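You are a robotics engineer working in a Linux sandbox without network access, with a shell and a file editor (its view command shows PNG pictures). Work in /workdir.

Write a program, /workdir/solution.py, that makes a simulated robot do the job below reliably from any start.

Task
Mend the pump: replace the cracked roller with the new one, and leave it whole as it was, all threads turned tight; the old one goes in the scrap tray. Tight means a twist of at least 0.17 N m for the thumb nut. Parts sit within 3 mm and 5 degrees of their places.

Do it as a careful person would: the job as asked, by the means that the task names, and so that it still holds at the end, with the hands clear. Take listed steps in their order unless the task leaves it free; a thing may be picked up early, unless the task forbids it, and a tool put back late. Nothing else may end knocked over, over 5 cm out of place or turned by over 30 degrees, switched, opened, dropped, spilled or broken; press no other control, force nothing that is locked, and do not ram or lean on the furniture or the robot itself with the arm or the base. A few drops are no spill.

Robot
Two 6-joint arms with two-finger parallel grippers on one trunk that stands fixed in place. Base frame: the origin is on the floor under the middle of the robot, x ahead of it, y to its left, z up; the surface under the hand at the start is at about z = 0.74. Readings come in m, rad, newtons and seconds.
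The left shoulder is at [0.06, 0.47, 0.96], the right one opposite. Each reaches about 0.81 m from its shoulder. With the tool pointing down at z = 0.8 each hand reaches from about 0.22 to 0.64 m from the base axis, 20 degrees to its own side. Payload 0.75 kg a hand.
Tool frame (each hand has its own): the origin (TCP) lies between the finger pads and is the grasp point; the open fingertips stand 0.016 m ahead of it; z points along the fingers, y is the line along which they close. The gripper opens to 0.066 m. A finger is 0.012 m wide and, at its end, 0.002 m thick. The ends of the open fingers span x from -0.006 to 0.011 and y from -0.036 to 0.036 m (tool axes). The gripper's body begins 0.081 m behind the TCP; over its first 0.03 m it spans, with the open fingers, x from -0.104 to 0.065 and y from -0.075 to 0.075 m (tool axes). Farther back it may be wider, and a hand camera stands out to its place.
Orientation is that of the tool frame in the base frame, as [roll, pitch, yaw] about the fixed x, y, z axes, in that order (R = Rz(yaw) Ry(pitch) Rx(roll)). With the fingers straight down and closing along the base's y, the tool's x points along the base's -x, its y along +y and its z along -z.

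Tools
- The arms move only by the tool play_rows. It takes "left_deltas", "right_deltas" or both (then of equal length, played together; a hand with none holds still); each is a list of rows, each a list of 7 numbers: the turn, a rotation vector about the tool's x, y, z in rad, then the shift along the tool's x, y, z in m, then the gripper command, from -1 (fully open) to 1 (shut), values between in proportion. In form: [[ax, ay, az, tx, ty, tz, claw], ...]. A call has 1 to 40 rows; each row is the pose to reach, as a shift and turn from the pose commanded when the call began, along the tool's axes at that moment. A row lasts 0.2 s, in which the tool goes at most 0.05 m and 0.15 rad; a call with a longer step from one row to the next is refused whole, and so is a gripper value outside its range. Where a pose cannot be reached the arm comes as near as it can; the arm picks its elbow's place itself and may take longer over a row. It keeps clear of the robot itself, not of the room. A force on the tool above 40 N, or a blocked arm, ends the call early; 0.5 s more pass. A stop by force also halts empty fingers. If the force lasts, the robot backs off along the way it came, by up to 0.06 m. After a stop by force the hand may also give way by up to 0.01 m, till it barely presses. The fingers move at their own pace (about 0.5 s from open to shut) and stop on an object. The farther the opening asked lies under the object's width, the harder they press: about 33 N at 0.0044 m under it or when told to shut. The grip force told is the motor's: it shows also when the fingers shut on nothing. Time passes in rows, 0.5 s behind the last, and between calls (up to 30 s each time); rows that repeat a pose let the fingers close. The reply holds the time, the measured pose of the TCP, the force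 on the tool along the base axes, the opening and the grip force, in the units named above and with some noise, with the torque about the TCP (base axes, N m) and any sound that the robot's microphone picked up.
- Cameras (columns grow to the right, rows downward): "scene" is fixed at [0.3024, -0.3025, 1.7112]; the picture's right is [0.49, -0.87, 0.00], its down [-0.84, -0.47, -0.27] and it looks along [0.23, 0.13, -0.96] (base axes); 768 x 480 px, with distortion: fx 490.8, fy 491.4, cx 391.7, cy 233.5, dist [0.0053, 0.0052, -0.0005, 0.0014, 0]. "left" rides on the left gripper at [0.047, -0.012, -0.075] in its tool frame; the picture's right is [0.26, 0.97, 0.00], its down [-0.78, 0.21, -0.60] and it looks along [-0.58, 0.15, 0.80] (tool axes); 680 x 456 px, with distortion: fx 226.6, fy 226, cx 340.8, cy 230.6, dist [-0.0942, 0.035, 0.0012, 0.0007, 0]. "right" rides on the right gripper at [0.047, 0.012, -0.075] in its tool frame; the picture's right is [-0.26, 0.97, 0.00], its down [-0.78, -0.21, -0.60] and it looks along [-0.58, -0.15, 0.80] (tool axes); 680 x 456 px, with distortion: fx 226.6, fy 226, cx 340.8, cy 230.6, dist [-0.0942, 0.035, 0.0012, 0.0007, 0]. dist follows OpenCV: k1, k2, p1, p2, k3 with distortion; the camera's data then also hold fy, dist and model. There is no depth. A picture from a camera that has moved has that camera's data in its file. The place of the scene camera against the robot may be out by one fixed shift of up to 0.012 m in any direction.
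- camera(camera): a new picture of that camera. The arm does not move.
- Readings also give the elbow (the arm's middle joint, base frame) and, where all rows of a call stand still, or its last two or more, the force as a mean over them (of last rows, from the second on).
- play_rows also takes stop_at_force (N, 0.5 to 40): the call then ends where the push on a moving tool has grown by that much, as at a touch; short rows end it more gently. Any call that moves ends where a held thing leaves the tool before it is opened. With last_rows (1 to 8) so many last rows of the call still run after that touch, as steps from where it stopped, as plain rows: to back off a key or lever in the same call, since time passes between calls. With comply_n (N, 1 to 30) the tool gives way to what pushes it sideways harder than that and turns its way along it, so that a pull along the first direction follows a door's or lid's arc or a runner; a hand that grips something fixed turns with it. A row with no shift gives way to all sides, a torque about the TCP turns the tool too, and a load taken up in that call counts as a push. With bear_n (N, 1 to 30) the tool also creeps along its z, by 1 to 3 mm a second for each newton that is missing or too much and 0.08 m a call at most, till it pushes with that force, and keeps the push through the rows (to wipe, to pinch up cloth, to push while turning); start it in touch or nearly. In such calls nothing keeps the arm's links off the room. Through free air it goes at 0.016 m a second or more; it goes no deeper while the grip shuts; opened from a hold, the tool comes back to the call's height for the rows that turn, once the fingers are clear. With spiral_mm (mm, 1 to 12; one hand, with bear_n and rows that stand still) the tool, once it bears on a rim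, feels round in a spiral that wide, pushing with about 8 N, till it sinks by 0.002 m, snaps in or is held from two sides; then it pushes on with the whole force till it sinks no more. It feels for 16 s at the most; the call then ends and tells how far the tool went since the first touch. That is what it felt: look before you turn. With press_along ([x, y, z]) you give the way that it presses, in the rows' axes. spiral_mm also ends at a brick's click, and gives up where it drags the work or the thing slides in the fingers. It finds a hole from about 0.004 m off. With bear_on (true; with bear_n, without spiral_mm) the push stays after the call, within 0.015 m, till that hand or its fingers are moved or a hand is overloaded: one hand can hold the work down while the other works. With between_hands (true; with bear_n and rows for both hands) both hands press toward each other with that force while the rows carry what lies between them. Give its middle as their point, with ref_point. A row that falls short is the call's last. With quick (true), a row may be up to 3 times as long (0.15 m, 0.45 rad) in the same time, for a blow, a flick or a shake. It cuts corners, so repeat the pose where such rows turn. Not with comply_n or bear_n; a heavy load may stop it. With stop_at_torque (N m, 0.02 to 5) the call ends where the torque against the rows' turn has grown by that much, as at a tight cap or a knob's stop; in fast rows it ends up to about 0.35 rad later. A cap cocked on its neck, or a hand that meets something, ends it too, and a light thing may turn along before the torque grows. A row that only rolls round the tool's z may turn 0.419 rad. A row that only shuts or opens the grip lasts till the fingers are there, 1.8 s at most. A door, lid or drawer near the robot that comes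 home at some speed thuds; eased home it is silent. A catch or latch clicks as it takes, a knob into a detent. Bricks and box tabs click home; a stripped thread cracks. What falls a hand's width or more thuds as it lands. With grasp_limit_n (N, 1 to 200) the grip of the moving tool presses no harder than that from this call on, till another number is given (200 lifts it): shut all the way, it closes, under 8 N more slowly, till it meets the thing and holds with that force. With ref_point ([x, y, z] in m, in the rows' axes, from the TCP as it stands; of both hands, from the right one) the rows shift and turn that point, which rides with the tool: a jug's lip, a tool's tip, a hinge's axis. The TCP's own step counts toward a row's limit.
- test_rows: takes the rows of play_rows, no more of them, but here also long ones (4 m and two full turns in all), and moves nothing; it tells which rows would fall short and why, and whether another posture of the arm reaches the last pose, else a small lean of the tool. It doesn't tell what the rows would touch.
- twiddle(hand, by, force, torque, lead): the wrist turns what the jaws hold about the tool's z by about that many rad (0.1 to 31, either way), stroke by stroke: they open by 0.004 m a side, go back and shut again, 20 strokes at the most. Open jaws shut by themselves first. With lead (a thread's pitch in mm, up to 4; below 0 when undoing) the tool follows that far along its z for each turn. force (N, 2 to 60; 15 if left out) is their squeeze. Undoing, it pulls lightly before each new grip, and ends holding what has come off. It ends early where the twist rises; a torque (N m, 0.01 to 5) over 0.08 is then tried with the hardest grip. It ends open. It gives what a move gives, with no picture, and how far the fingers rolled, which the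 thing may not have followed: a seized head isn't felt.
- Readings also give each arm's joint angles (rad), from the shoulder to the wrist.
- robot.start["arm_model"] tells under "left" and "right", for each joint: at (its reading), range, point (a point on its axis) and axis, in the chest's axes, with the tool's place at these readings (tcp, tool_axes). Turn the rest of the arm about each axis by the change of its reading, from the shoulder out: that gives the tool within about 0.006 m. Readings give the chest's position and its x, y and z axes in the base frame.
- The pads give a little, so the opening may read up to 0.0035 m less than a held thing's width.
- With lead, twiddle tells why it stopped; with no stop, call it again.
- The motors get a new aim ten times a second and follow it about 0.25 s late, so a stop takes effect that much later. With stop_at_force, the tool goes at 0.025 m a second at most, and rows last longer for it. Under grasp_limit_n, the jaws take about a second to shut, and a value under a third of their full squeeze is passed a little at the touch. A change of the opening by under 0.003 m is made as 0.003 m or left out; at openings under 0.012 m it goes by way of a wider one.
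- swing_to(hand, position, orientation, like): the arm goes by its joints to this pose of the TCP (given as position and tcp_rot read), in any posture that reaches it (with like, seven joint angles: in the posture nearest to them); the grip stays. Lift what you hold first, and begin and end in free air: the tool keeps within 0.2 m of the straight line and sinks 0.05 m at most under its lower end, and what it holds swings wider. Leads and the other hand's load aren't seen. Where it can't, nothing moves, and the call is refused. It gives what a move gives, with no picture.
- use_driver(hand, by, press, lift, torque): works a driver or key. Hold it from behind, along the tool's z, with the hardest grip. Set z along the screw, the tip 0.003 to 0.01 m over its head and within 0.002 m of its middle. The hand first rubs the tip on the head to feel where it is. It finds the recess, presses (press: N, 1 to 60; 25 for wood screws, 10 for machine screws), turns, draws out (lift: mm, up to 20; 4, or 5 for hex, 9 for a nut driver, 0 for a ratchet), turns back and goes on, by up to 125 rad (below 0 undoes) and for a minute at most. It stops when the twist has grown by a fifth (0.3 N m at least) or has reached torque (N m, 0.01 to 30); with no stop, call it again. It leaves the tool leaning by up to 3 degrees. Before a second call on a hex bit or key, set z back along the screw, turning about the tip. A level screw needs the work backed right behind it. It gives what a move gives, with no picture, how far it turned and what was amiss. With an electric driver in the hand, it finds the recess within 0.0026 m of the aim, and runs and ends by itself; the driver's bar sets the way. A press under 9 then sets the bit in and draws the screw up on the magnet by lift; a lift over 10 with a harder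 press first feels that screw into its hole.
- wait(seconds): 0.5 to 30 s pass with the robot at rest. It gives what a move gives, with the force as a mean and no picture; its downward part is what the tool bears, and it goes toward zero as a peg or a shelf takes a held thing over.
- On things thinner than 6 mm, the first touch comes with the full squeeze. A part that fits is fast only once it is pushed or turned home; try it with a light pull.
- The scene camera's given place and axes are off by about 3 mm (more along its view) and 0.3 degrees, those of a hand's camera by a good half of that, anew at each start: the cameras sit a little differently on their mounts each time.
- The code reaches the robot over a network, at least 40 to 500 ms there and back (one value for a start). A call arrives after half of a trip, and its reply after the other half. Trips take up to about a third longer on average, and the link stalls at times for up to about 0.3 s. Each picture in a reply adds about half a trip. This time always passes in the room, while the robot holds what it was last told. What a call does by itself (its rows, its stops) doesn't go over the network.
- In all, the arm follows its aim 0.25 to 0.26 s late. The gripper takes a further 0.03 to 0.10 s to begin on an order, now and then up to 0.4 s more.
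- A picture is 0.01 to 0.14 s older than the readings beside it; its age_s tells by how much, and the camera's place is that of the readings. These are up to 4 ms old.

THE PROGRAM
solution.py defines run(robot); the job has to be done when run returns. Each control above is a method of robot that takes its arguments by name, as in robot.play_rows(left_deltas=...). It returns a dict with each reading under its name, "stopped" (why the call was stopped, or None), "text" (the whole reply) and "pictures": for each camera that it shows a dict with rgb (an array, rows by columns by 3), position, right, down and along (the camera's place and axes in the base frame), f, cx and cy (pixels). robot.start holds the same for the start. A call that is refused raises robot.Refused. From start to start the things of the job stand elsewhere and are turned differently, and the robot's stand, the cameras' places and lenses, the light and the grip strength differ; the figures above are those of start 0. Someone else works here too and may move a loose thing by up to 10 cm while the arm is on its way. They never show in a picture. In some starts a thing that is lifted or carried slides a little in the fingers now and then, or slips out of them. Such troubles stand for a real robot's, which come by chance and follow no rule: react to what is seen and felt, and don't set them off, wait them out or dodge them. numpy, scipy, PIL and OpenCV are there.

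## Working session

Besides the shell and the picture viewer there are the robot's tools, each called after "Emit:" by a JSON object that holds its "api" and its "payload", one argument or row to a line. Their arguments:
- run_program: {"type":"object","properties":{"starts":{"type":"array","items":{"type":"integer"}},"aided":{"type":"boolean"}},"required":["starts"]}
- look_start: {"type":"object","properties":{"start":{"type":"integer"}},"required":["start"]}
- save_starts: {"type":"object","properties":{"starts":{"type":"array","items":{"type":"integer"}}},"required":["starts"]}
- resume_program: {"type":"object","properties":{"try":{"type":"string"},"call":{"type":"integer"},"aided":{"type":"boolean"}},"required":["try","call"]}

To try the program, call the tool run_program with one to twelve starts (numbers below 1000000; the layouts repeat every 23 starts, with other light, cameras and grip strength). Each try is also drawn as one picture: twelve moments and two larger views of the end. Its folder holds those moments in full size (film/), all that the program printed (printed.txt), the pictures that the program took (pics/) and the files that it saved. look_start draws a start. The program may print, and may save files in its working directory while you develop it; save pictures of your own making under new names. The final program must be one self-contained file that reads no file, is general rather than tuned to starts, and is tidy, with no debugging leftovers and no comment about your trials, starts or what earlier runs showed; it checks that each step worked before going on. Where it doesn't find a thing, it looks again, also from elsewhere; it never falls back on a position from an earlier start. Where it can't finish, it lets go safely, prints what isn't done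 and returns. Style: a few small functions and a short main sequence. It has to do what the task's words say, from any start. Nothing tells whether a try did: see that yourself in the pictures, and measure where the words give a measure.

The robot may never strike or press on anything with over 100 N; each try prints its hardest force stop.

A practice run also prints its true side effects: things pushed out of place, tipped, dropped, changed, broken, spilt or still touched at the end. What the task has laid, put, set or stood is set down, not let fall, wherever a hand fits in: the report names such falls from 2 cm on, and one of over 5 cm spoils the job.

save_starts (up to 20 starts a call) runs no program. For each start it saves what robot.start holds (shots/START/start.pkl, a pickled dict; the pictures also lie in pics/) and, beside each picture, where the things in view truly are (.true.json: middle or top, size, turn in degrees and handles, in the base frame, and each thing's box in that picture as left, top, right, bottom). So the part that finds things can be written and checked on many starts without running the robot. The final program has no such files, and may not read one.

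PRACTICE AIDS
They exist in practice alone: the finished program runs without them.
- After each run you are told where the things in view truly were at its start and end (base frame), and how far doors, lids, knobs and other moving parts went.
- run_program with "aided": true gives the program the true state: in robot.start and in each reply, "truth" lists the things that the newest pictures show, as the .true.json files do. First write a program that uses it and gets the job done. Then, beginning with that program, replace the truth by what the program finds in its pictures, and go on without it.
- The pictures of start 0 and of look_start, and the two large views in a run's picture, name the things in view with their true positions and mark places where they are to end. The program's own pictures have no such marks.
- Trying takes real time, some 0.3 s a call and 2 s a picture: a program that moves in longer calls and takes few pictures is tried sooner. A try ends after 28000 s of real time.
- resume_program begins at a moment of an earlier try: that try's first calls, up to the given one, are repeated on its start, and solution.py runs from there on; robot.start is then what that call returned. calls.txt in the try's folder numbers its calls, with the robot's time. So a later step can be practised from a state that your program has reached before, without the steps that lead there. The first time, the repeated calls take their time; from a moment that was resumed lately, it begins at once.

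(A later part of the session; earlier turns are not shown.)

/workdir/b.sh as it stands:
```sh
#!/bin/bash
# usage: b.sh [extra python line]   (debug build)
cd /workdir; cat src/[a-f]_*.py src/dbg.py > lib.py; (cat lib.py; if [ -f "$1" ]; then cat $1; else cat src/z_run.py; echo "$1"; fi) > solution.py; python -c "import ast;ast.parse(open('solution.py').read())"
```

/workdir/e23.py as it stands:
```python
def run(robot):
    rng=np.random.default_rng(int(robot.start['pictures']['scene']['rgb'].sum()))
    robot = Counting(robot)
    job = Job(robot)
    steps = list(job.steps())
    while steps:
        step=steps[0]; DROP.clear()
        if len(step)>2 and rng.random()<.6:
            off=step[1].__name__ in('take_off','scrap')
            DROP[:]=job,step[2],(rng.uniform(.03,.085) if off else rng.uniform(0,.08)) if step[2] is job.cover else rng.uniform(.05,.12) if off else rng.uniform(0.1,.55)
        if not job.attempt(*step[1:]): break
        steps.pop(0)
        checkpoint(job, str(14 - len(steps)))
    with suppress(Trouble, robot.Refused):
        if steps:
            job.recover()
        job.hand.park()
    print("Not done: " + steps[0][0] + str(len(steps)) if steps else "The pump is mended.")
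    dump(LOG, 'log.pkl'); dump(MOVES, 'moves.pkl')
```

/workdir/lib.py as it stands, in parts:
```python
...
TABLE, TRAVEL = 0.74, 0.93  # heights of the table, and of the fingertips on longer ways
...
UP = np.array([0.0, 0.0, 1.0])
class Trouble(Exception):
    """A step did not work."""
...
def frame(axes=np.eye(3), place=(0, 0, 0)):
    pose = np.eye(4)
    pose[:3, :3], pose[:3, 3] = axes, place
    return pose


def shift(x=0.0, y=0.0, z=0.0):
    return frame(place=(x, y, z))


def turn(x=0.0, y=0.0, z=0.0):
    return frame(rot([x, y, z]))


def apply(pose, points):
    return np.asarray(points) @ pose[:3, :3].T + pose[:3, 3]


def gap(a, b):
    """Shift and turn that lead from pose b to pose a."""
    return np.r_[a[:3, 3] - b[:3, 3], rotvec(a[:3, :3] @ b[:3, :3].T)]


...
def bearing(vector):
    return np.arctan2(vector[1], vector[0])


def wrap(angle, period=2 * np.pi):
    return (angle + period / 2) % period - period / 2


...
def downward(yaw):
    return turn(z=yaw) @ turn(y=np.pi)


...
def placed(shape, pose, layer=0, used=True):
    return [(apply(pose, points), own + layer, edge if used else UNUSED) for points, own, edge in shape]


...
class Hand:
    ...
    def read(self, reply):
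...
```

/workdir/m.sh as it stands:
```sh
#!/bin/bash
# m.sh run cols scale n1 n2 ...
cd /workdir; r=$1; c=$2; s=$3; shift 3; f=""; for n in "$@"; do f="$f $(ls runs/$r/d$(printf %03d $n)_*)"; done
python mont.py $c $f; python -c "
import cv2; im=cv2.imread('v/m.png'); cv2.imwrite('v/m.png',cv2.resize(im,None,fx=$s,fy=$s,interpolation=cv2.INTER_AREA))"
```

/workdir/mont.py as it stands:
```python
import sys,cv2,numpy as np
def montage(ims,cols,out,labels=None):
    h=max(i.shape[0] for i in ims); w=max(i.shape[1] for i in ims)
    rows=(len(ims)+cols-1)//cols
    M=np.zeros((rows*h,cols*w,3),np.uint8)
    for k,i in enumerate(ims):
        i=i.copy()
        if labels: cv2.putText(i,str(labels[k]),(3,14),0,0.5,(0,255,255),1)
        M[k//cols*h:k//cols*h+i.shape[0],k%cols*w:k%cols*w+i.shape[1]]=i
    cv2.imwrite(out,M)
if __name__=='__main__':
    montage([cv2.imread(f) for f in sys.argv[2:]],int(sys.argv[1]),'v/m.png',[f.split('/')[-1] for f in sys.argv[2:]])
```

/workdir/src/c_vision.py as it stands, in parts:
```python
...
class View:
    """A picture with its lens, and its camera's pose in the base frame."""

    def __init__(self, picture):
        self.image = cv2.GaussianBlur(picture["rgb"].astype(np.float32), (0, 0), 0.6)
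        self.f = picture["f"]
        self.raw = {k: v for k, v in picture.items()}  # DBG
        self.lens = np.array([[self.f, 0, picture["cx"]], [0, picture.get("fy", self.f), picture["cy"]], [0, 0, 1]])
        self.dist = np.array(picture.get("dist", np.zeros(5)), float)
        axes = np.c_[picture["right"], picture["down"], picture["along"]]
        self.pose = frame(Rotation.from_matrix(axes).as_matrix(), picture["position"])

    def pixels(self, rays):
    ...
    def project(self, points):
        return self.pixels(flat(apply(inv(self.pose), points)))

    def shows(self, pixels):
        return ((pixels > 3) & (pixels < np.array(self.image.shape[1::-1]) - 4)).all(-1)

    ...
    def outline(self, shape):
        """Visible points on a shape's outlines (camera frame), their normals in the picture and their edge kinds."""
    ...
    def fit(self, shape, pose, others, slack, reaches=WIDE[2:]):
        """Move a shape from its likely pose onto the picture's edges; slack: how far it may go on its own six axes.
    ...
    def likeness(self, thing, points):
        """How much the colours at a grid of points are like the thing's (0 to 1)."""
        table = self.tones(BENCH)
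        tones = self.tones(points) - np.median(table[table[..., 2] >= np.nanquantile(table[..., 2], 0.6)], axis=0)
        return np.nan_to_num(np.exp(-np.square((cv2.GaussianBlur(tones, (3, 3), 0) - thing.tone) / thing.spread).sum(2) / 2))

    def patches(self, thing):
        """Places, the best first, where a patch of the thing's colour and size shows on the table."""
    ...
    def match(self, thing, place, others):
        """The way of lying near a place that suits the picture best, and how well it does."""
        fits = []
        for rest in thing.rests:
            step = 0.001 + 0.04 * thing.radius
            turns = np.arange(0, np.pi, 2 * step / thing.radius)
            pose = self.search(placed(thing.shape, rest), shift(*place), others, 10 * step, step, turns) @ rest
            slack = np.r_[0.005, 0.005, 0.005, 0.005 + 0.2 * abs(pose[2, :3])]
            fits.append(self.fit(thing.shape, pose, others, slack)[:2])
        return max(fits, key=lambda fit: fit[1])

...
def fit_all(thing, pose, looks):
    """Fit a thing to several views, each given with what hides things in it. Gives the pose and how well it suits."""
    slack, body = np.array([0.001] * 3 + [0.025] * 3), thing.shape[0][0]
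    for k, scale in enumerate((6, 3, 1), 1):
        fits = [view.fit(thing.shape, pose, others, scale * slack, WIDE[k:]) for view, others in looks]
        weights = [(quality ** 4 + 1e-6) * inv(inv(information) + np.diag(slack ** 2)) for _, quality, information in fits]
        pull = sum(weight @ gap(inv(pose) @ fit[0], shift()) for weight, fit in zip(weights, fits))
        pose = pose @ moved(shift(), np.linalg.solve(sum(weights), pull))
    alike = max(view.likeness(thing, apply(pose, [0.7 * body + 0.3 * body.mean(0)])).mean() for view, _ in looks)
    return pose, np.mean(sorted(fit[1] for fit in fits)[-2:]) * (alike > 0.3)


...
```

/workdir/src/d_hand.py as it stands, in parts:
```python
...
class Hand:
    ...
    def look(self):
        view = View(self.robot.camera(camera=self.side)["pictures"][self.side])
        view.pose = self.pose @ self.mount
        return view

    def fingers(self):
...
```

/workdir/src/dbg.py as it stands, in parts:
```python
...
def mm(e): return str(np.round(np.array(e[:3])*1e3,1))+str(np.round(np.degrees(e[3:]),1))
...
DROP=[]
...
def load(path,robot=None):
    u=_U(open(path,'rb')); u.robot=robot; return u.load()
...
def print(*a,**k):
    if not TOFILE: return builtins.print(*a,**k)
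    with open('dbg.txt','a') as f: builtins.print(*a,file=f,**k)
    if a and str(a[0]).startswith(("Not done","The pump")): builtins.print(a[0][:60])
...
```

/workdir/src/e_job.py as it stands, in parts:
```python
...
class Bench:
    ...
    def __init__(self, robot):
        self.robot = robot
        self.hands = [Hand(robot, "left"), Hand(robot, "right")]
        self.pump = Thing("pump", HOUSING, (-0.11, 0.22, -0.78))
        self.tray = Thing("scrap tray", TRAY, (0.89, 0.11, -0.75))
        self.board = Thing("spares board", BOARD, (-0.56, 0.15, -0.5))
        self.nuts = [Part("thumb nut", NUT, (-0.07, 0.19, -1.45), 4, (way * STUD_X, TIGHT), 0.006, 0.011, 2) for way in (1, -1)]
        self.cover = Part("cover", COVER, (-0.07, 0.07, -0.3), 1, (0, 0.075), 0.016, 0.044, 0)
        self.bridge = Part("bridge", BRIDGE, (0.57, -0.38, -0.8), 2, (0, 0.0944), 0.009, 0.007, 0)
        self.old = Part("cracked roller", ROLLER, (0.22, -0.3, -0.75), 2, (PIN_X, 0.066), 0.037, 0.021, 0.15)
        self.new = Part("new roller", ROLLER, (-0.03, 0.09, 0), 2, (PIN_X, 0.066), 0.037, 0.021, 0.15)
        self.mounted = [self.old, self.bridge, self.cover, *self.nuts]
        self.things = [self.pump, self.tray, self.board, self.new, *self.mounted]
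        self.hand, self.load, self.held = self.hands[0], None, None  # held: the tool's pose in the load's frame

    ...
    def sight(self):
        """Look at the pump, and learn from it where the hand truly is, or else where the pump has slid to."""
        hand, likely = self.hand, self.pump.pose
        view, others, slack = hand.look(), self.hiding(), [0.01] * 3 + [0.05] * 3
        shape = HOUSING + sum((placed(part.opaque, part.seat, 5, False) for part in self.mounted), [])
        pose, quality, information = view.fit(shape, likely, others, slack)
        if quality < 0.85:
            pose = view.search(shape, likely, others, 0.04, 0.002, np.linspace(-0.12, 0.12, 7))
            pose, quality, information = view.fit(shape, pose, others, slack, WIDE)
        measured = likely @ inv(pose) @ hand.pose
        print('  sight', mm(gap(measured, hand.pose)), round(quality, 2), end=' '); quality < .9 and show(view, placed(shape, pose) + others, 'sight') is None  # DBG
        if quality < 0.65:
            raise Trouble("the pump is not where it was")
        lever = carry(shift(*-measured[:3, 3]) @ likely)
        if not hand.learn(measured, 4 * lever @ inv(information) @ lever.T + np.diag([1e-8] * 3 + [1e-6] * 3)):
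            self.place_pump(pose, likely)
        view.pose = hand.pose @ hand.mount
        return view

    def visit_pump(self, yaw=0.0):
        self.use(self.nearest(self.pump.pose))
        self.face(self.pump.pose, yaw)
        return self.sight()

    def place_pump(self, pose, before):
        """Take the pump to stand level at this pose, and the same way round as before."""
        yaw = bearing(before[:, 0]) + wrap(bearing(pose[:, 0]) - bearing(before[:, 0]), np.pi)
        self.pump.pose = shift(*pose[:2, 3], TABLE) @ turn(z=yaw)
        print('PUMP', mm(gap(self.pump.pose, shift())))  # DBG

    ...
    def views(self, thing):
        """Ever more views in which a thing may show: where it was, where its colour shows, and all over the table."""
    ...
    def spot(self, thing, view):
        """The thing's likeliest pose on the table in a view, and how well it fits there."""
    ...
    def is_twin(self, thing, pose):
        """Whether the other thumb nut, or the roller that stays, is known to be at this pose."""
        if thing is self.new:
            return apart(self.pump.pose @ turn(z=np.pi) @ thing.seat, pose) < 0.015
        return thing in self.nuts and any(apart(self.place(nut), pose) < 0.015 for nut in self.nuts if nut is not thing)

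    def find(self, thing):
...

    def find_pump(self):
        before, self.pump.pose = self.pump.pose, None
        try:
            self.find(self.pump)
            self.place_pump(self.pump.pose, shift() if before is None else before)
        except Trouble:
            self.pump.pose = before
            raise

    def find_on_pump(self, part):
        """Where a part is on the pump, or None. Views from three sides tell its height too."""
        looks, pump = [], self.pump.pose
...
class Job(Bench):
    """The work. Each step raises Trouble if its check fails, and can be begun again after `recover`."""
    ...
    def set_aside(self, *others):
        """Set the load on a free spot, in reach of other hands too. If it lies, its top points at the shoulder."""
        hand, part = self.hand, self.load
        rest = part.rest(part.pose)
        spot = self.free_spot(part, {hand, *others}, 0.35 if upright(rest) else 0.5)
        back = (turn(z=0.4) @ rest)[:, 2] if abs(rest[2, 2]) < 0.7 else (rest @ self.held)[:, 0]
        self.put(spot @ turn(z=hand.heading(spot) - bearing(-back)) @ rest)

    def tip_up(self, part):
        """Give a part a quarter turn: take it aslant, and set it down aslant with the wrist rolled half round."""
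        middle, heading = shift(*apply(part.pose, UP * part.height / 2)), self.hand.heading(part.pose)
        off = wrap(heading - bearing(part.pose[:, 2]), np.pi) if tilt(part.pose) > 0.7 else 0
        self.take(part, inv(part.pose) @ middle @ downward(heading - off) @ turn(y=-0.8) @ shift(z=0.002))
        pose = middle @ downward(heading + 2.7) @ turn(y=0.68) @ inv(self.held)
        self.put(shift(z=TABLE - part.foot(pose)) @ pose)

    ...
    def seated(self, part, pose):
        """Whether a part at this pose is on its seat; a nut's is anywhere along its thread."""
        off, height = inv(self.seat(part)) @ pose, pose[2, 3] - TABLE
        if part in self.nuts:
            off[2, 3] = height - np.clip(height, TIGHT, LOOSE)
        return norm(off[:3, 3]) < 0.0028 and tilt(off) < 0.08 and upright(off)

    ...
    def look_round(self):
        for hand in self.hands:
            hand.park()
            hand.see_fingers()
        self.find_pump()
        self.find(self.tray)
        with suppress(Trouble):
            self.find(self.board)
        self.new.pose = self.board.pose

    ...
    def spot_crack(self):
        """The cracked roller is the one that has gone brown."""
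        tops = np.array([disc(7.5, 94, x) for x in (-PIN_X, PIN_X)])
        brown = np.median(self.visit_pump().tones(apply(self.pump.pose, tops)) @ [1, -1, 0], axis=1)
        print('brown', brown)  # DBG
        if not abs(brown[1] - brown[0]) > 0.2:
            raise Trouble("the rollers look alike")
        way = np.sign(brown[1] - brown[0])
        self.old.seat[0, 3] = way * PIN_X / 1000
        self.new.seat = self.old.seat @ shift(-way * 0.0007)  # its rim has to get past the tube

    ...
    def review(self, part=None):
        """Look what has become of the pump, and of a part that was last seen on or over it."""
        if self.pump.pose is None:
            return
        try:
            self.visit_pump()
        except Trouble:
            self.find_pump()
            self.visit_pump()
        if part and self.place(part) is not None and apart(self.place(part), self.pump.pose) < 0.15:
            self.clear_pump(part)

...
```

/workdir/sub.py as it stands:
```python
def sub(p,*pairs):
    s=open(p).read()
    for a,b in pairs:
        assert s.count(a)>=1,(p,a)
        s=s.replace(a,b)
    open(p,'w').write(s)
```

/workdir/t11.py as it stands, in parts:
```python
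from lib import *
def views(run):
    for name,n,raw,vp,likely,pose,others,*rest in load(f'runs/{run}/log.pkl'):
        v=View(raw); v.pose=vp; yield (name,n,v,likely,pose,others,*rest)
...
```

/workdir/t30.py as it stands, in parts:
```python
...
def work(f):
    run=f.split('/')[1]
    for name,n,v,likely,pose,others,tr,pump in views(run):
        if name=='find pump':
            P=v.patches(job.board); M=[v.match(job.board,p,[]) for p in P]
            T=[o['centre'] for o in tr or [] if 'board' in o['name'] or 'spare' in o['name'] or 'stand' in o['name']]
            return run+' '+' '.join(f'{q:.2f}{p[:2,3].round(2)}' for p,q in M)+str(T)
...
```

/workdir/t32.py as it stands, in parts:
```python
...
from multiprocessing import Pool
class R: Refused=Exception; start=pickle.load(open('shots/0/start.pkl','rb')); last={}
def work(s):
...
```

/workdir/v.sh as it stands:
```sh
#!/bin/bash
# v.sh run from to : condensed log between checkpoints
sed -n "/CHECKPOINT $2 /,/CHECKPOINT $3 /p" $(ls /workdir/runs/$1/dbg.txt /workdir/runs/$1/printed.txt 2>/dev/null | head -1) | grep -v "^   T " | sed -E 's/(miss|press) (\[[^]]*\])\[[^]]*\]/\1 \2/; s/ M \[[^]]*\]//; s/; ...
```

View /workdir/v/m.png

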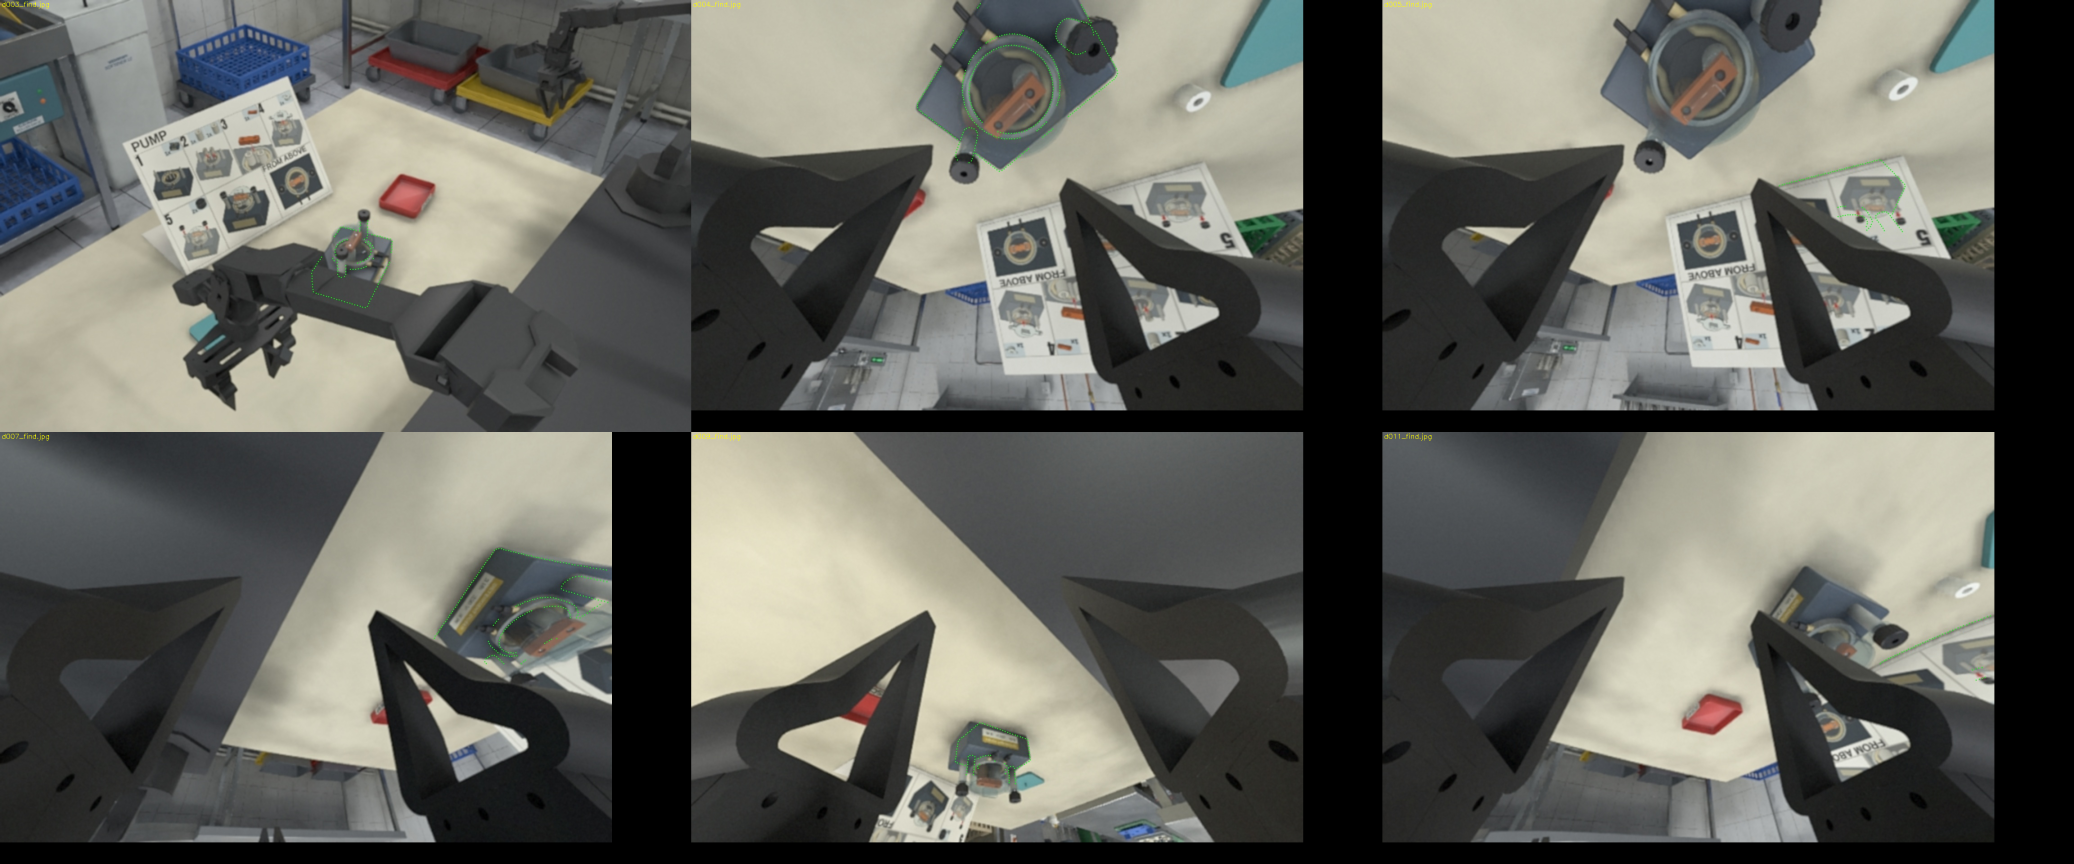

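```bash
cd /workdir && python - <<'E'
from sub import sub
sub('src/c_vision.py',
('''    """A picture with its lens, and its camera's pose in the base frame."""

    def __init__(self, picture):
''','''    """A picture with its lens, and its camera's pose in the base frame, which may be `askew` by so many rad."""

    def __init__(self, picture, askew=0.005):
'''),
('''        self.f = picture["f"]
''','''        self.f, self.askew = picture["f"], askew
'''),
('''            slack = np.r_[0.005, 0.005, 0.005, 0.005 + 0.2 * abs(pose[2, :3])]
            fits.append(self.fit(thing.shape, pose, others, slack)[:2])
''','''            pose, quality, _ = self.fit(thing.shape, pose, others, np.r_[[0.005] * 3, self.askew + 0.2 * abs(pose[2, :3])])
            seen, whole = (len(self.outline(placed(thing.shape, pose) + hiding)[0]) for hiding in (others, []))
            share = seen / max(whole, 1) * self.shows(self.project(apply(pose, thing.points))).mean()
            fits.append((pose, quality * min(share / 0.5, 1)))
'''))
sub('src/d_hand.py',('''["pictures"][self.side])
        view.pose = self.pose @ self.mount
        return view
''','''["pictures"][self.side], 0.005 if self.calibrated else 0.05)
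        view.pose = self.pose @ self.mount
        return view

    def levelled(self, pose):
        """Where a level thing is that seems tilted, as the wrist is not where it reads."""
        wrist = shift(*apply(self.pose, -UP * self.WRIST))
        return wrist @ turn(*np.cross(pose[:3, 2], UP)) @ inv(wrist) @ pose
'''))
sub('src/e_job.py',
('''        self.hand, self.load, self.held''','''        self.pump_yaw = 0.0
        self.hand, self.load, self.held'''),
('''            self.place_pump(pose, likely)
''','''            self.place_pump(pose)
'''),
('''    def place_pump(self, pose, before):''','''    def place_pump(self, pose):'''),
('''        yaw = bearing(before[:, 0]) + wrap(bearing(pose[:, 0]) - bearing(before[:, 0]), np.pi)
        self.pump.pose = shift(*pose[:2, 3], TABLE) @ turn(z=yaw)
''','''        self.pump_yaw += wrap(bearing(pose[:, 0]) - self.pump_yaw, np.pi)
        self.pump.pose = shift(*pose[:2, 3], TABLE) @ turn(z=self.pump_yaw)
'''),
('''        before, self.pump.pose = self.pump.pose, None
        try:
            self.find(self.pump)
            self.place_pump(self.pump.pose, shift() if before is None else before)
        except Trouble:
            self.pump.pose = before
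            raise
''','''        self.pump.pose = None
        for view in self.views(self.pump):
            pose, quality = self.spot(self.pump, view)
            if quality > 0.45:
                self.place_pump(self.hand.levelled(pose))
                with suppress(Trouble):
                    return self.visit_pump()
                self.pump.pose = None
        raise Trouble("the pump is nowhere to be seen")
'''),
('''        if self.pump.pose is None:
            return
        try:
            self.visit_pump()
        except Trouble:
            self.find_pump()
            self.visit_pump()
''','''        self.find_pump()
'''),
('''    def find_pump(self):
        self.pump.pose = None
        for view in self.views(self.pump):
            pose, quality = self.spot(self.pump, view)
            if quality > 0.45:
                self.place_pump(self.hand.levelled(pose))
                with suppress(Trouble):
                    return self.visit_pump()
                self.pump.pose = None
        raise Trouble("the pump is nowhere to be seen")
''','''    def pump_is_there(self):
        try:
            self.visit_pump()
        except Trouble:
            self.pump.pose = None
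        return self.pump.pose is not None

    def find_pump(self):
        if self.pump.pose is not None and self.pump_is_there():
            return
        for view in self.views(self.pump):
            pose, quality = self.spot(self.pump, view)
            if quality > 0.45:
                self.place_pump(self.hand.levelled(pose))
                if self.pump_is_there():
                    return
        raise Trouble("the pump is nowhere to be seen")
'''),
("(turn(z=0.4) @ rest)","(turn(z=0.4 * hand.sign) @ rest)"),("downward(heading + 2.7)","downward(heading + 2.7 * self.hand.sign)"))
E
./b.sh e23.py; cat > t33.py <<'E'
# re-run logged finds with the present matcher
from t11 import *
import sys,glob
from multiprocessing import Pool
class R: Refused=Exception; start=pickle.load(open('shots/0/start.pkl','rb'))
job=Job(R); P={p.name:p for p in job.things}
for run in ('040_start325','037_start232'):
    k=0
    for name,n,v,likely,pose,others,tr,pump in views(run):
        if name=='find pump' and k<11:
            k+=1; scene=v.f>300; v.askew=.005 if scene else .05
            M=[v.match(job.pump,p,others) for p in v.patches(job.pump)]
            if M:
                p,q=max(M,key=lambda m:m[1]); w=shift(*(v.pose[:3,3]+UP*.125))
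                print(run,n,round(q,2),mm(gap(p,shift())),mm(gap(w@turn(*np.cross(p[:3,2],UP))@inv(w)@p,shift())))
E
python t33.py
```

```text
040_start325 3 0.56 [490.4  59.4 739.5][ -0.1   0.  106.9] [489.8  60.5 738.4][ -0.    0.  106.9]
040_start325 4 0.86 [477.   71.3 740.6][  2.7   3.7 108.2] [502.5  79.8 744.1][  0.    0.  108.3]
040_start325 5 0.51 [767.1 175.9 739.5][ 0.3  0.2 86.3] [769.  175.4 741.1][ 0.   0.  86.3]
040_start325 7 0.48 [471.4  81.1 737.5][ -2.2   0.5 105.3] [462.1  91.9 730.8][ -0.    0.  105.3]
040_start325 9 0.61 [515.9 136.4 737.6][ -1.6   2.6 105.3] [518.  154.7 758.6][ -0.    0.  105.3]
040_start325 10 0.59 [478.3  62.2 740.9][ -0.4   6.9 109. ] [500.2  97.4 735.2][ -0.    0.  109.1]
040_start325 11 0.81 [476.6  83.8 728.6][  3.4   2.4 108.9] [501.6  83.8 744.9][  0.    0.  108.9]
040_start325 17 0.56 [490.1  59.7 739.9][ -0.1   0.  106.9] [489.4  60.8 738.8][ -0.    0.  106.9]
040_start325 18 0.86 [477.2  71.5 740.2][  2.7   3.7 108.2] [502.9  79.9 743.8][  0.    0.  108.2]
037_start232 3 0.3 [680.6 642.2 742.3][  0.    0.  164.8] [680.7 642.2 742.5][  0.    0.  164.8]
037_start232 4 0.16 [669.7  24.2 740.7][ -0.7  -0.9 175.6] [666.4  20.2 741.4][ -0.   -0.  175.6]
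037_start232 7 0.94 [ 521.4 -108.1  740.4][-0.1 -2.  63.5] [ 510.6 -114.1  741.1][-0.  -0.  63.5]
037_start232 8 0.38 [538.7 -92.2 740.1][ -0.1  -1.  152.6] [537.  -96.6 743.3][ -0.   -0.  152.6]
037_start232 11 0.49 [ 530.5 -106.7  733. ][-0.6 -2.6 63. ] [ 513.1 -112.5  731.1][-0. -0. 63.]
037_start232 12 0.92 [ 527.5 -103.1  743.6][-0.3 -2.5 62.6] [ 512.2 -109.7  738.5][-0.  -0.  62.7]
037_start232 56 0.31 [681.4 642.  742.5][  0.    0.  165.4] [681.5 642.1 742.7][  0.    0.  165.4]
```

```bash
cd /workdir && python - <<'E'
from sub import sub
sub('src/d_hand.py',('''as the wrist is not where it reads."""
        wrist = shift(*apply(self.pose, -UP * self.WRIST))
        return wrist @ turn(*np.cross(pose[:3, 2], UP)) @ inv(wrist) @ pose
''','''as the hand is not turned as it reads."""
        tips = shift(*self.pose[:3, 3])
        return tips @ turn(*np.cross(pose[:3, 2], UP)) @ inv(tips) @ pose
'''))
E
./b.sh e23.py; cat > t34.py <<'E'
from t11 import *
import time,sys,lib,glob
from multiprocessing import Pool
class R: Refused=Exception; start=pickle.load(open('shots/0/start.pkl','rb')); last={}
def work(run):
    S=[s for s in views(run) if s[0].startswith('survey')]; out=''; seen=set()
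    for k in range(0,len(S),3):
        name,n,v,seat,_,_,tr,pump=S[k]; name=name[7:]
        if (name,seat[0,3]) in seen: continue
        seen.add((name,seat[0,3]))
        job=Job(R); P={p.name:p for p in job.things}; job.pump.pose=pump
        part=P[name] if 'nut' not in name else job.nuts[int(seat[0,3]<0)]; part.seat=seat
        V=iter(S[k:k+3]); cur=[0]; L=[]
        def vis(yaw): cur[0]=next(V); v=cur[0][2]; v.pose=pump@v.pose; return v
        job.visit_pump=vis; job.hiding=lambda:placed(cur[0][5],pump)
        lib.print=lambda *a,**k:L.append(f'{a[2]} {a[3]}'); lib.show=lambda *a:0
        pose=job.find_on_pump(part)
        T={tuple(o['centre']):o for s in S[k:k+3] for o in s[6] if name in o['name']}
        T=[((apply(inv(pump),o['centre'])*1e3).round().astype(int).tolist(),o['tilt']) for o in T.values()]
        out+=f"{run} {name} {T} {'NONE' if pose is None else 'seated' if job.seated(part,pose) else 'PERCHED '}\n      "+' | '.join(' '.join(l.split()) for l in L)+'\n'
    return out
if __name__=='__main__':
    with Pool(2) as p:
        for l in p.imap(work,[f.split('/')[1] for f in sorted(glob.glob('runs/040*'))]): print(l,end='',flush=True)
E
python t34.py; grep -h -B1 -A3 "^grope" runs/040*/dbg.txt | cut -c1-120 | head -60
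```

```text
040_start320 thumb nut [([-156, -165, 9], 0), ([-62, -4, 126], 0)] seated
      0.92 [-61.4 0.3 116.1][ 1.3 -0.2 -1.2]
040_start321 thumb nut [([31, 8, 124], 90), ([-67, 0, 120], 0)] PERCHED 
      0.0 [ 56.7 0.7 114.2][-5.8 -2. 0.6] | 0.98 [ 45.8 7.5 123.6][-65.9 -70. 72.3]
040_start321 thumb nut [([31, 8, 124], 90), ([-80, 30, 72], 180)] PERCHED 
      0.26 [-56.5 1.1 114.9][-2.5 -3.8 0.2] | 0.99 [-73.8 30.8 81.4][ 2.1 179.1 -1. ]
040_start321 cracked roller [([-60, 192, 11], 90)] NONE
      0.0 [-18.6 2.3 73.9][-0.2 -0.4 -1.6] | 0.0 [16.5 0.1 66.6][-0.5 -0.1 77.9] | 0.0 [16.5 0.1 66.5][ -0.6 0.3 155.9] | 0.0 [16.5 0.1 66.6][ -0.5 0.1 130.4]
040_start321 bridge [([-5, 1, 100], 0)] seated
      0.95 [-0.3 0.1 95.2][0.6 0.1 0.4]
040_start322 thumb nut [([68, 9, 120], 0), ([-68, 53, 72], 0)] PERCHED 
      0.21 [-59.9 -1.4 113.3][-4.3 -0.9 0.8] | 0.42 [ 59.6 -35.1 65.8][ -1.7 133.5 -118.2] | 0.96 [-74.5 48.1 62.7][ -0.1 0.8 178. ]
040_start323 thumb nut [([66, 41, 72], 180), ([-60, 12, 120], 0)] PERCHED 
      0.23 [ 56.7 1.5 114. ][-1.2 -3.5 0.2] | 0.89 [66.3 28.9 79.7][-179. -0.7 2.5]
040_start323 thumb nut [([-45, 64, 76], 90)] NONE
      0.21 [-58.5 1.5 115.3][-5.4 -1.6 -0. ] | 0.34 [ 61.1 -32.5 65.9][ -1.8 -129.6 123.9] | 0.47 [-47.8 48.2 64.2][-1.7 3.7 0.5] | 0.42 [-47.6 48.4 64.2][-1.1 2.6 0.6]
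040_start324 thumb nut [([51, 47, 76], 90), ([-53, -6, 120], 0)] PERCHED 
      0.0 [ 58.6 1.2 109.4][-2.7 0.2 -0.2] | 0.93 [53.1 54.4 75. ][-48.2 -91.5 95.7]
040_start324 thumb nut [([51, 47, 76], 90), ([-161, 40, 9], 180)] PERCHED 
      0.18 [-61.1 -0.7 115.1][-0.7 -0.3 -0.2] | 0.93 [53.1 54.1 75.3][-48.5 -92.4 94.3]
040_start324 bridge [([10, -4, 110], 0)] PERCHED 
      0.65 [ -3.3 -0.2 101. ][ 7.6 -1.3 2.2] | 0.96 [ 1.4 -0.1 105.9][0.7 0.8 1.9]
040_start324 cracked roller [([-9, -5, 80], 0)] NONE
      0.0 [16.2 -0.1 68.8][ 3.6 5.4 -0.5] | 0.0 [-58.3 1.7 61.3][ 1.9 -2.4 78.5] | 0.0 [-66.5 1.5 64.3][ 5.1 13.2 51.4] | 0.0 [-17.2 -0.6 63. ][ 4.3 -1.5 25.8]
040_start327 cracked roller [([-22, 3, 80], 0)] seated
      0.86 [-18.4 0.5 66.4][-0.1 2.3 -0.1]
    miss [-0.1 -1.2 -0.5][-1.   1.3  0.2]
grope t 517.7 p [ 534.9 -146.6  872.5] op 0.0358 F [-12.5  -7.8  -4.5] M [ 0.16 -0.36  0.02] gf 0.0 []
grope t 519.7 p [ 536.  -145.4  868. ] op 0.0358 F [8.5 5.8 0.7] M [-0.22  0.26  0.03] gf 0.1 []
grope t 521.7 p [ 537.  -143.6  865.7] op 0.0358 F [-11.4  -8.6  -2.5] M [ 0.14 -0.38  0.03] gf 0.1 []
grope t 523.7 p [ 537.6 -142.3  859.9] op 0.0358 F [-2.9 -2.6 -1.5] M [ 0.05 -0.2   0.01] gf 0.0 []
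grope t 526.0 p [ 537.1 -142.5  855.6] op 0.0277 F [16.  11.9  5.7] M [-0.17  0.34  0.04] gf 0.1 []
grope t 528.2 p [ 535.8 -143.3  856. ] op 0.0197 F [-6.6 -3.3 -3.7] M [ 0.13 -0.33 -0.03] gf 0.0 []
grope t 530.4 p [ 537.6 -143.   860.3] op 0.0112 F [ 2.3  2.7 -1.6] M [-0.25  0.35  0.03] gf 33.1 []
gripped t 531.8 p [ 537.6 -143.   860.3] op 0.0112 F [ 3.5  2.8 -0.5] M [-0.22  0.35  0.02] gf 33.1 []
  risen 0.0257 t 534.6 p [ 538.3 -143.2  886. ] op 0.0112 F [-8.8 -5.5 -5.2] M [ 0.14 -0.23 -0.02] gf 33.2 []
  measure cover [-2.3 -5.3  1.5][-1.8  0.6 -0.2] 0.64
--
    miss [-0.3  0.3  0.9][-0.5  1.2  0.3]
grope t 446.7 p [465.3 -68.4 870.7] op 0.036 F [-12.1 -13.1  -3.8] M [ 0.19 -0.2   0.01] gf 0.1 []
grope t 448.4 p [465.4 -68.3 867. ] op 0.036 F [-6.3 -6.3 -1. ] M [0.02 0.05 0.05] gf 0.0 []
grope t 450.2 p [465.3 -68.5 858.8] op 0.036 F [ 0.7 -0.2 -0.4] M [-0.06  0.13  0.02] gf 0.0 []
grope t 451.9 p [465.3 -68.1 855.5] op 0.036 F [8.9 9.2 2.5] M [-0.21  0.24 -0.02] gf 0.0 []
grope t 453.9 p [464.2 -69.  855.3] op 0.0281 F [-0.3 -0.5  0.5] M [-0.08  0.06 -0.01] gf 0.2 []
grope t 455.9 p [464.3 -68.7 855.3] op 0.02 F [11.2 11.6  2.5] M [-0.21  0.19 -0.01] gf 0.1 []
grope t 457.8 p [463.4 -69.4 855.6] op 0.011 F [1.5 1.6 1. ] M [-0.26  0.21 -0.04] gf 33.0 []
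gripped t 458.9 p [463.4 -69.3 855.6] op 0.011 F [2.  1.3 1.8] M [-0.27  0.21  0.  ] gf 32.9 []
  risen 0.0206 t 461.3 p [461.5 -70.3 876.2] op 0.011 F [10.5 11.3 -0.3] M [-0.14  0.03 -0.06] gf 32.8 []
  risen 0.0194 t 463.2 p [459.5 -72.3 875. ] op 0.011 F [ 8.8  9.6 -0.9] M [-0.09 -0.03 -0.04] gf 33.6 []
```

```bash
cd /workdir && python - <<'E'
from sub import sub
sub('src/c_vision.py',('''    alike = max(view.likeness(thing, apply(pose, [0.7 * body + 0.3 * body.mean(0)])).mean() for view, _ in looks)
    return pose, np.mean(sorted(fit[1] for fit in fits)[-2:]) * (alike > 0.3)
''','''    return pose, np.mean(sorted(fit[1] for fit in fits)[-2:])
'''),("slack, body = np.array([0.001] * 3 + [0.025] * 3), thing.shape[0][0]","slack = np.array([0.001] * 3 + [0.025] * 3)"))
sub('src/e_job.py',("if thing is self.new:\n            return apart","if thing in (self.old, self.new):\n            return apart"))
E
./b.sh e23.py; (python t34.py; python t32.py) | sed -E 's/\]\[[^]]*\]/]/g; s/ room.*//' | paste - - | sed -E 's/ +/ /g' | cut -c1-220
```

```text
040_start320 thumb nut [([-156, -165, 9], 0), ([-62, -4, 126], 0)] seated	 0.92 [-61.4 0.3 116.1]
040_start321 thumb nut [([31, 8, 124], 90), ([-67, 0, 120], 0)] PERCHED 	 0.18 [ 56.7 0.7 114.2] | 0.98 [ 45.8 7.5 123.6]
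040_start321 thumb nut [([31, 8, 124], 90), ([-80, 30, 72], 180)] PERCHED 	 0.26 [-56.5 1.1 114.9] | 0.99 [-73.8 30.8 81.4]
040_start321 cracked roller [([-60, 192, 11], 90)] NONE	 0.28 [-18.6 2.3 73.9] | 0.46 [62.5 59.2 66.2] | 0.38 [-26.2 12.2 113.6] | 0.51 [ 3.5 8.2 92.8]
040_start321 bridge [([-5, 1, 100], 0)] seated	 0.95 [-0.3 0.1 95.2]
040_start322 thumb nut [([68, 9, 120], 0), ([-68, 53, 72], 0)] PERCHED 	 0.21 [-59.9 -1.4 113.3] | 0.42 [ 59.6 -35.1 65.8] | 0.96 [-74.5 48.1 62.7]
040_start323 thumb nut [([66, 41, 72], 180), ([-60, 12, 120], 0)] PERCHED 	 0.23 [ 56.7 1.5 114. ] | 0.89 [66.3 28.9 79.7]
040_start323 thumb nut [([-45, 64, 76], 90)] NONE	 0.21 [-58.5 1.5 115.3] | 0.34 [ 61.1 -32.5 65.9] | 0.47 [-47.8 48.2 64.2] | 0.42 [-47.6 48.4 64.2]
040_start324 thumb nut [([51, 47, 76], 90), ([-53, -6, 120], 0)] PERCHED 	 0.17 [ 58.6 1.2 109.4] | 0.93 [53.1 54.4 75. ]
040_start324 thumb nut [([51, 47, 76], 90), ([-161, 40, 9], 180)] PERCHED 	 0.18 [-61.1 -0.7 115.1] | 0.93 [53.1 54.1 75.3]
040_start324 bridge [([10, -4, 110], 0)] PERCHED 	 0.65 [ -3.3 -0.2 101. ] | 0.96 [ 1.4 -0.1 105.9]
040_start324 cracked roller [([-9, -5, 80], 0)] NONE	 0.42 [16.2 -0.1 68.8] | 0.64 [-9.3 66.4 95.3] | 0.47 [-13.7 22.8 98.8] | 0.38 [ 38.3 -2.4 121.8]
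040_start327 cracked roller [([-22, 3, 80], 0)] seated	 0.86 [-18.4 0.5 66.4]
300.0 thumb nut [([64, 5, 126], 0), ([-59, 3, 120], 0)] 0s seated	 1.0 [ 61.1 0.2 117.5]
300.1 thumb nut [([63, 4, 126], 0), ([-60, 5, 126], 0)] 0s seated	 1.0 [-60.9 0.4 117.5]
300.2 cracked roller [([180, -138, 14], 0)] 17s NONE	 0.43 [-17.8 2.5 65.2] | 0.31 [ 40.8 61.2 123.3] | 0.47 [ 12.1 23.3 118.5] | 0.35 [ 26.9 -65. 71.7]
300.3 new roller [([-16, 5, 80], 0)] 0s seated	 0.9 [-17.2 0.2 67.2]
301.0 thumb nut [([20, 18, 124], 90), ([-74, 14, 120], 0)] 13s PERCHED	 0.09 [ 62.5 -1.5 119.9] | 0.96 [ 42.5 2.5 123.1]
301.1 thumb nut [([20, 18, 124], 90), ([-74, 14, 126], 0)] 0s seated	 0.8 [-61. -0.4 116.2]
302.0 thumb nut [([-62, -4, 120], 0), ([60, -5, 126], 0)] 0s seated	 1.0 [ 61.4 -0.3 117.2]
302.1 thumb nut [([-68, -2, 126], 0), ([54, -3, 126], 0)] 0s seated	 0.98 [-61.7 -0.1 117.5]
302.2 cracked roller [([10, -3, 80], 0)] 0s seated	 0.85 [17.3 -0.1 65.8]
302.3 new roller [([11, -2, 108], 0)] 0s seated	 0.72 [16.7 -0.5 67.3]
302.4 bridge [([-16, -23, 83], 86)] 20s PERCHED	 0.48 [ 0.5 -0.5 92.9] | 0.92 [-10.4 -25.9 82.6]
303.0 thumb nut [([66, 2, 126], 0), ([-57, -3, 120], 0)] 0s seated	 0.94 [ 62.5 -0.4 115.5]
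303.1 thumb nut [([66, 2, 126], 0), ([-57, -3, 126], 0)] 0s seated	 0.88 [-60.6 -0.7 116.7]
304.0 thumb nut [([55, -10, 126], 0), ([-67, -9, 120], 0)] 0s seated	 1.0 [ 62. -0. 116.5]
304.1 thumb nut [([49, -10, 126], 0), ([-73, -10, 126], 0)] 1s PERCHED	 0.94 [-66.5 -0.4 116.9]
305.0 thumb nut [] 13s PERCHED	 0.16 [ 59.9 -2.8 115.2] | 1.0 [ 51.2 2.3 123.7]
305.1 thumb nut [] 0s seated	 0.93 [-61.3 -0.2 116.6]
305.2 cracked roller [] 18s NONE	 0.41 [-18.7 3. 72.2] | 0.44 [40.6 57.4 86.2] | 0.44 [ 7.8 59. 122.2] | 0.6 [61.7 21.8 96.6]
305.3 new roller [([-13, -94, 11], 90)] 17s NONE	 0.34 [-16.6 4. 66.8] | 0.55 [55.8 37.1 70.6] | 0.39 [-14.8 14.8 107.5] | 0.34 [ 12. -23. 122.8]
306.0 thumb nut [] 12s PERCHED	 0.14 [ 58.6 -1.1 113. ] | 1.0 [ 52.2 -2.8 123.8]
306.1 thumb nut [] 13s PERCHED	 0.22 [-61.8 2.6 116.4] | 0.76 [ 35.4 -14.6 122.6]
307.0 thumb nut [([-56, -9, 120], 0), ([66, -9, 126], 0)] 0s seated	 0.98 [ 61.1 -0.3 117.5]
307.1 thumb nut [([-58, -11, 126], 0), ([64, -9, 126], 0)] 0s seated	 0.96 [-61.8 -1. 118.2]
308.0 thumb nut [([-56, -4, 120], 0), ([10, -467, -731], 180)] 29s NONE	 0.22 [ 59.7 -3.4 115. ] | 0.48 [-70.2 13.9 104.2] | 0.39 [-67.9 21.3 86.9] | 0.4 [-35.7 -47.7 102.7]
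308.1 thumb nut [([-42, -12, 124], 90)] 19s PERCHED	 0.33 [-57.1 -2. 114.4] | 0.36 [57.8 26.2 76.3] | 0.69 [-54.6 -8.2 124.8]
308.2 cracked roller [([21, -5, 80], 0)] 0s seated	 0.89 [17.2 -0.3 66.3]
308.3 new roller [([67, 52, 77], 0)] 0s seated	 0.89 [16.7 -0.7 66.7]
308.4 bridge [([4, -5, 100], 0)] 0s seated	 0.94 [-0.2 -1.3 95.6]
309.0 thumb nut [([45, 24, 72], 180), ([-70, -5, 120], 0)] 12s PERCHED	 0.17 [ 55.7 1.7 115.1] | 0.85 [53.9 31.7 81.1]
309.1 thumb nut [([45, 24, 72], 180), ([-142, 35, 9], 180)] 11s PERCHED	 0.34 [-56.7 2.1 110.7] | 0.84 [53.9 31.6 81.3]
309.2 bridge [([-11, -5, 100], 0)] 0s seated	 0.96 [-0.6 1.2 95.6]
311.0 thumb nut [([360, 167, 9], 180), ([-65, -5, 120], 0)] 32s NONE	 0.2 [ 61.6 2.4 115.6] | 0.5 [80. 2.5 78.2] | 0.39 [52.9 41.5 71.7] | 0.37 [ 5. -16.8 120.9]
311.1 thumb nut [([360, 167, 9], 180), ([-133, -23, 9], 180)] 34s NONE	 0.26 [-61.1 0.1 113.3] | 0.34 [ 55.2 -30. 69.3] | 0.39 [ 73.1 -46.2 125.3] | 0.41 [-59.9 45.7 64.6]
311.2 bridge [([-5, -26, 80], 167)] 22s PERCHED	 0.51 [-0. 0.7 91.3] | 0.96 [ -1.6 -22.9 76.3]
312.0 thumb nut [([-61, -1, 120], 0), ([68, 47, 76], 90)] 13s PERCHED	 0.14 [ 58.4 -1.3 115.2] | 0.74 [66.4 37.3 75.9]
312.1 thumb nut [([68, 48, 76], 90)] 33s PERCHED	 0.31 [-59.3 -4.4 111.9] | 0.56 [62.9 47.2 95. ] | 0.37 [ 0.2 -24.9 86.6] | 0.69 [70.1 37.3 78.3]
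```

```bash
cd /workdir && ./v.sh 040_start324 5 7 | cut -c1-150 | tail -32; python - <<'E'
from t11 import *
print([n for name,n,*_ in views('040_start324') if name=='find bridge'])
E
```

```text
 find bridge 2 0.0 0.0
 find bridge 2 0.67 [665.6 -140. 739.3][0. 0. 155.6]
 find bridge 0 0 0
 find bridge 0 0 0
 find bridge 0 0 0
 find bridge 0 0 0
 find bridge 0 0 0
 find bridge 2 0.57 [679.1 -323. 748.3][80.1 48.9 48.8]
 find bridge 0 0 0
 find bridge 2 0.0 0.0
 find bridge 2 0.0 0.0
 find bridge 1 0.0 0.0
 find bridge 0 0 0
 find bridge 0 0 0
 find bridge 3 0.0 0.0
Trouble: the bridge is nowhere to be seen.
trouble t 1090.1 p [266.4 -265.7 935.5] op 0.0659 F [3.2 2.6 1.9] gf 0.1
 sight [-0.1 -0.1 -0.3][-0. -0.2 -0. ] 0.92 chi 0
 sight [-0.3 0.2 0.2][0.1 -0.2 0.1] 0.92 chi 0
 sight [0.5 -0.1 0.1][0. 0.3 -0. ] 0.91 chi 0
 sight [0.1 -0.1 -0.2][0. 0.1 -0. ] 0.97 chi 0
 on pump bridge 0.0 [1.8 0. 105. ][1.7 -0.8 1.9]
 on pump bridge 0.0 [25.7 -2. 65.2][-0.9 -5.6 1.2]
 on pump bridge 0.0 [13.3 11.2 64.5][-6.1 2.6 2. ]
 on pump bridge 0.0 [3.5 -6.8 61.1][0.4 -3.9 1.8]
 find bridge 2 0.0 0.0
 find bridge 3 0.0 0.0
 find bridge 2 0.76 [664.1 -140.4 740.7][-0. -0. 158.7]
== CHECKPOINT 6 call 435 t 1163.5
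 sight [-0.1 0. 0.1][0. -0.2 0.1] 0.92 chi 0
brown [1.0599 1.2766]
== CHECKPOINT 7 call 437 t 1168.9
[108, 109, 110, 111, 112, 113, 114, 115, 116, 117, 118, 119, 120, 121, 122, 123, 136, 137, 138, 139, 140, 141, 142, 143, 144, 145, 146, 147, 148, 149, 150, 151, 165, 166, 167, 168, 169, 170, 171, 172, 173, 174, 175, 176, 177, 178, 179, 180, 193, 194, 195]
```

```bash
cd /workdir && ./m.sh 040_start324 2 0.5 195 172
```

```text
(no output)
```

View /workdir/v/m.png

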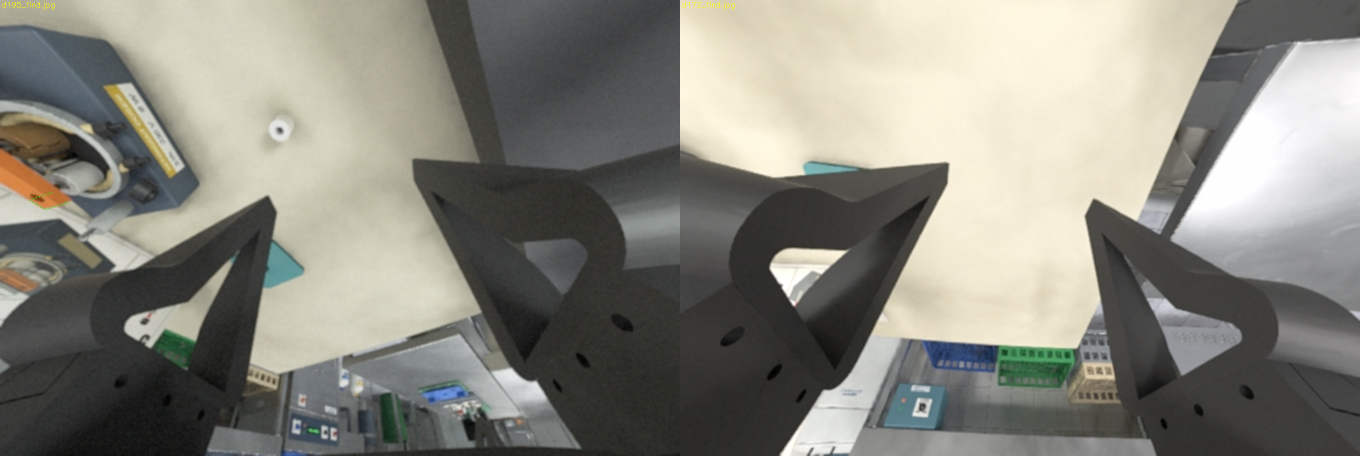

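```bash
cd /workdir && grep -h "^brown" runs/03*/dbg.txt runs/040*/dbg.txt | tr -d '\n' | sed 's/brown//g'; python - <<'E'
from sub import sub
sub('src/c_vision.py',('''    return pose, np.mean(sorted(fit[1] for fit in fits)[-2:])
''','''    alike = max(view.likeness(thing, apply(pose, [0.7 * body + 0.3 * body.mean(0)])).mean() for view, _ in looks)
    return pose, np.mean(sorted(fit[1] for fit in fits)[-2:]) * (alike > 0.3)
'''),("    slack = np.array([0.001] * 3 + [0.025] * 3)","    slack, body = np.array([0.001] * 3 + [0.025] * 3), thing.shape[0][0]"))
E
```

```text
 [0.7548 0.0753] [ 0.7134 -0.0002] [ 0.655 -0.022] [ 0.6594 -0.0112] [ 0.6533 -0.0042] [0.0659 0.7221] [0.851  0.1944] [0.7449 0.0835] [0.7686 0.0266] [-0.0713  0.574 ] [ 0.655  -0.0044] [0.1395 0.7771] [ 0.6432 -0.0472] [0.1592 0.8297] [0.7954 0.0966] [0.7524 0.0021] [1.0599 1.2766] [ 0.5999 -0.0496]
```

```bash
cd /workdir && python - <<'E'
from sub import sub
sub('src/e_job.py',('''        if not abs(brown[1] - brown[0]) > 0.2:
            raise Trouble("the rollers look alike")''','''        if not brown.min() < min(brown.max() - 0.3, 0.5):
            raise Trouble("the rollers cannot be told apart")'''))
E
./b.sh e23.py; cat > tr.sh <<'E'
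#!/bin/bash
# tr.sh runprefix : troubles in short
for d in /workdir/runs/$1*; do echo "== $(basename $d)"; grep -hoE "(Trouble: .{0,75}|! DROP.*|== CHECKPOINT [0-9]+| on pump.{0,42}|Not done.{0,30}|The pump is mended)" $d/dbg.txt | sed -E 's/== CHECKPOINT /#/; s/Trouble: /T:/; s/stopped in row [0-9]+ //; s/ +/ /g; s/ on pump [a-z ]+/ on /; s/\]\[.*/]/; s/T:injected drop.//; s/the force on the tool passed its limit at/F/; s/ \(the read.*//' | tr '\n' ' '; echo; done
E
chmod +x tr.sh
```

```text
(no output)
```

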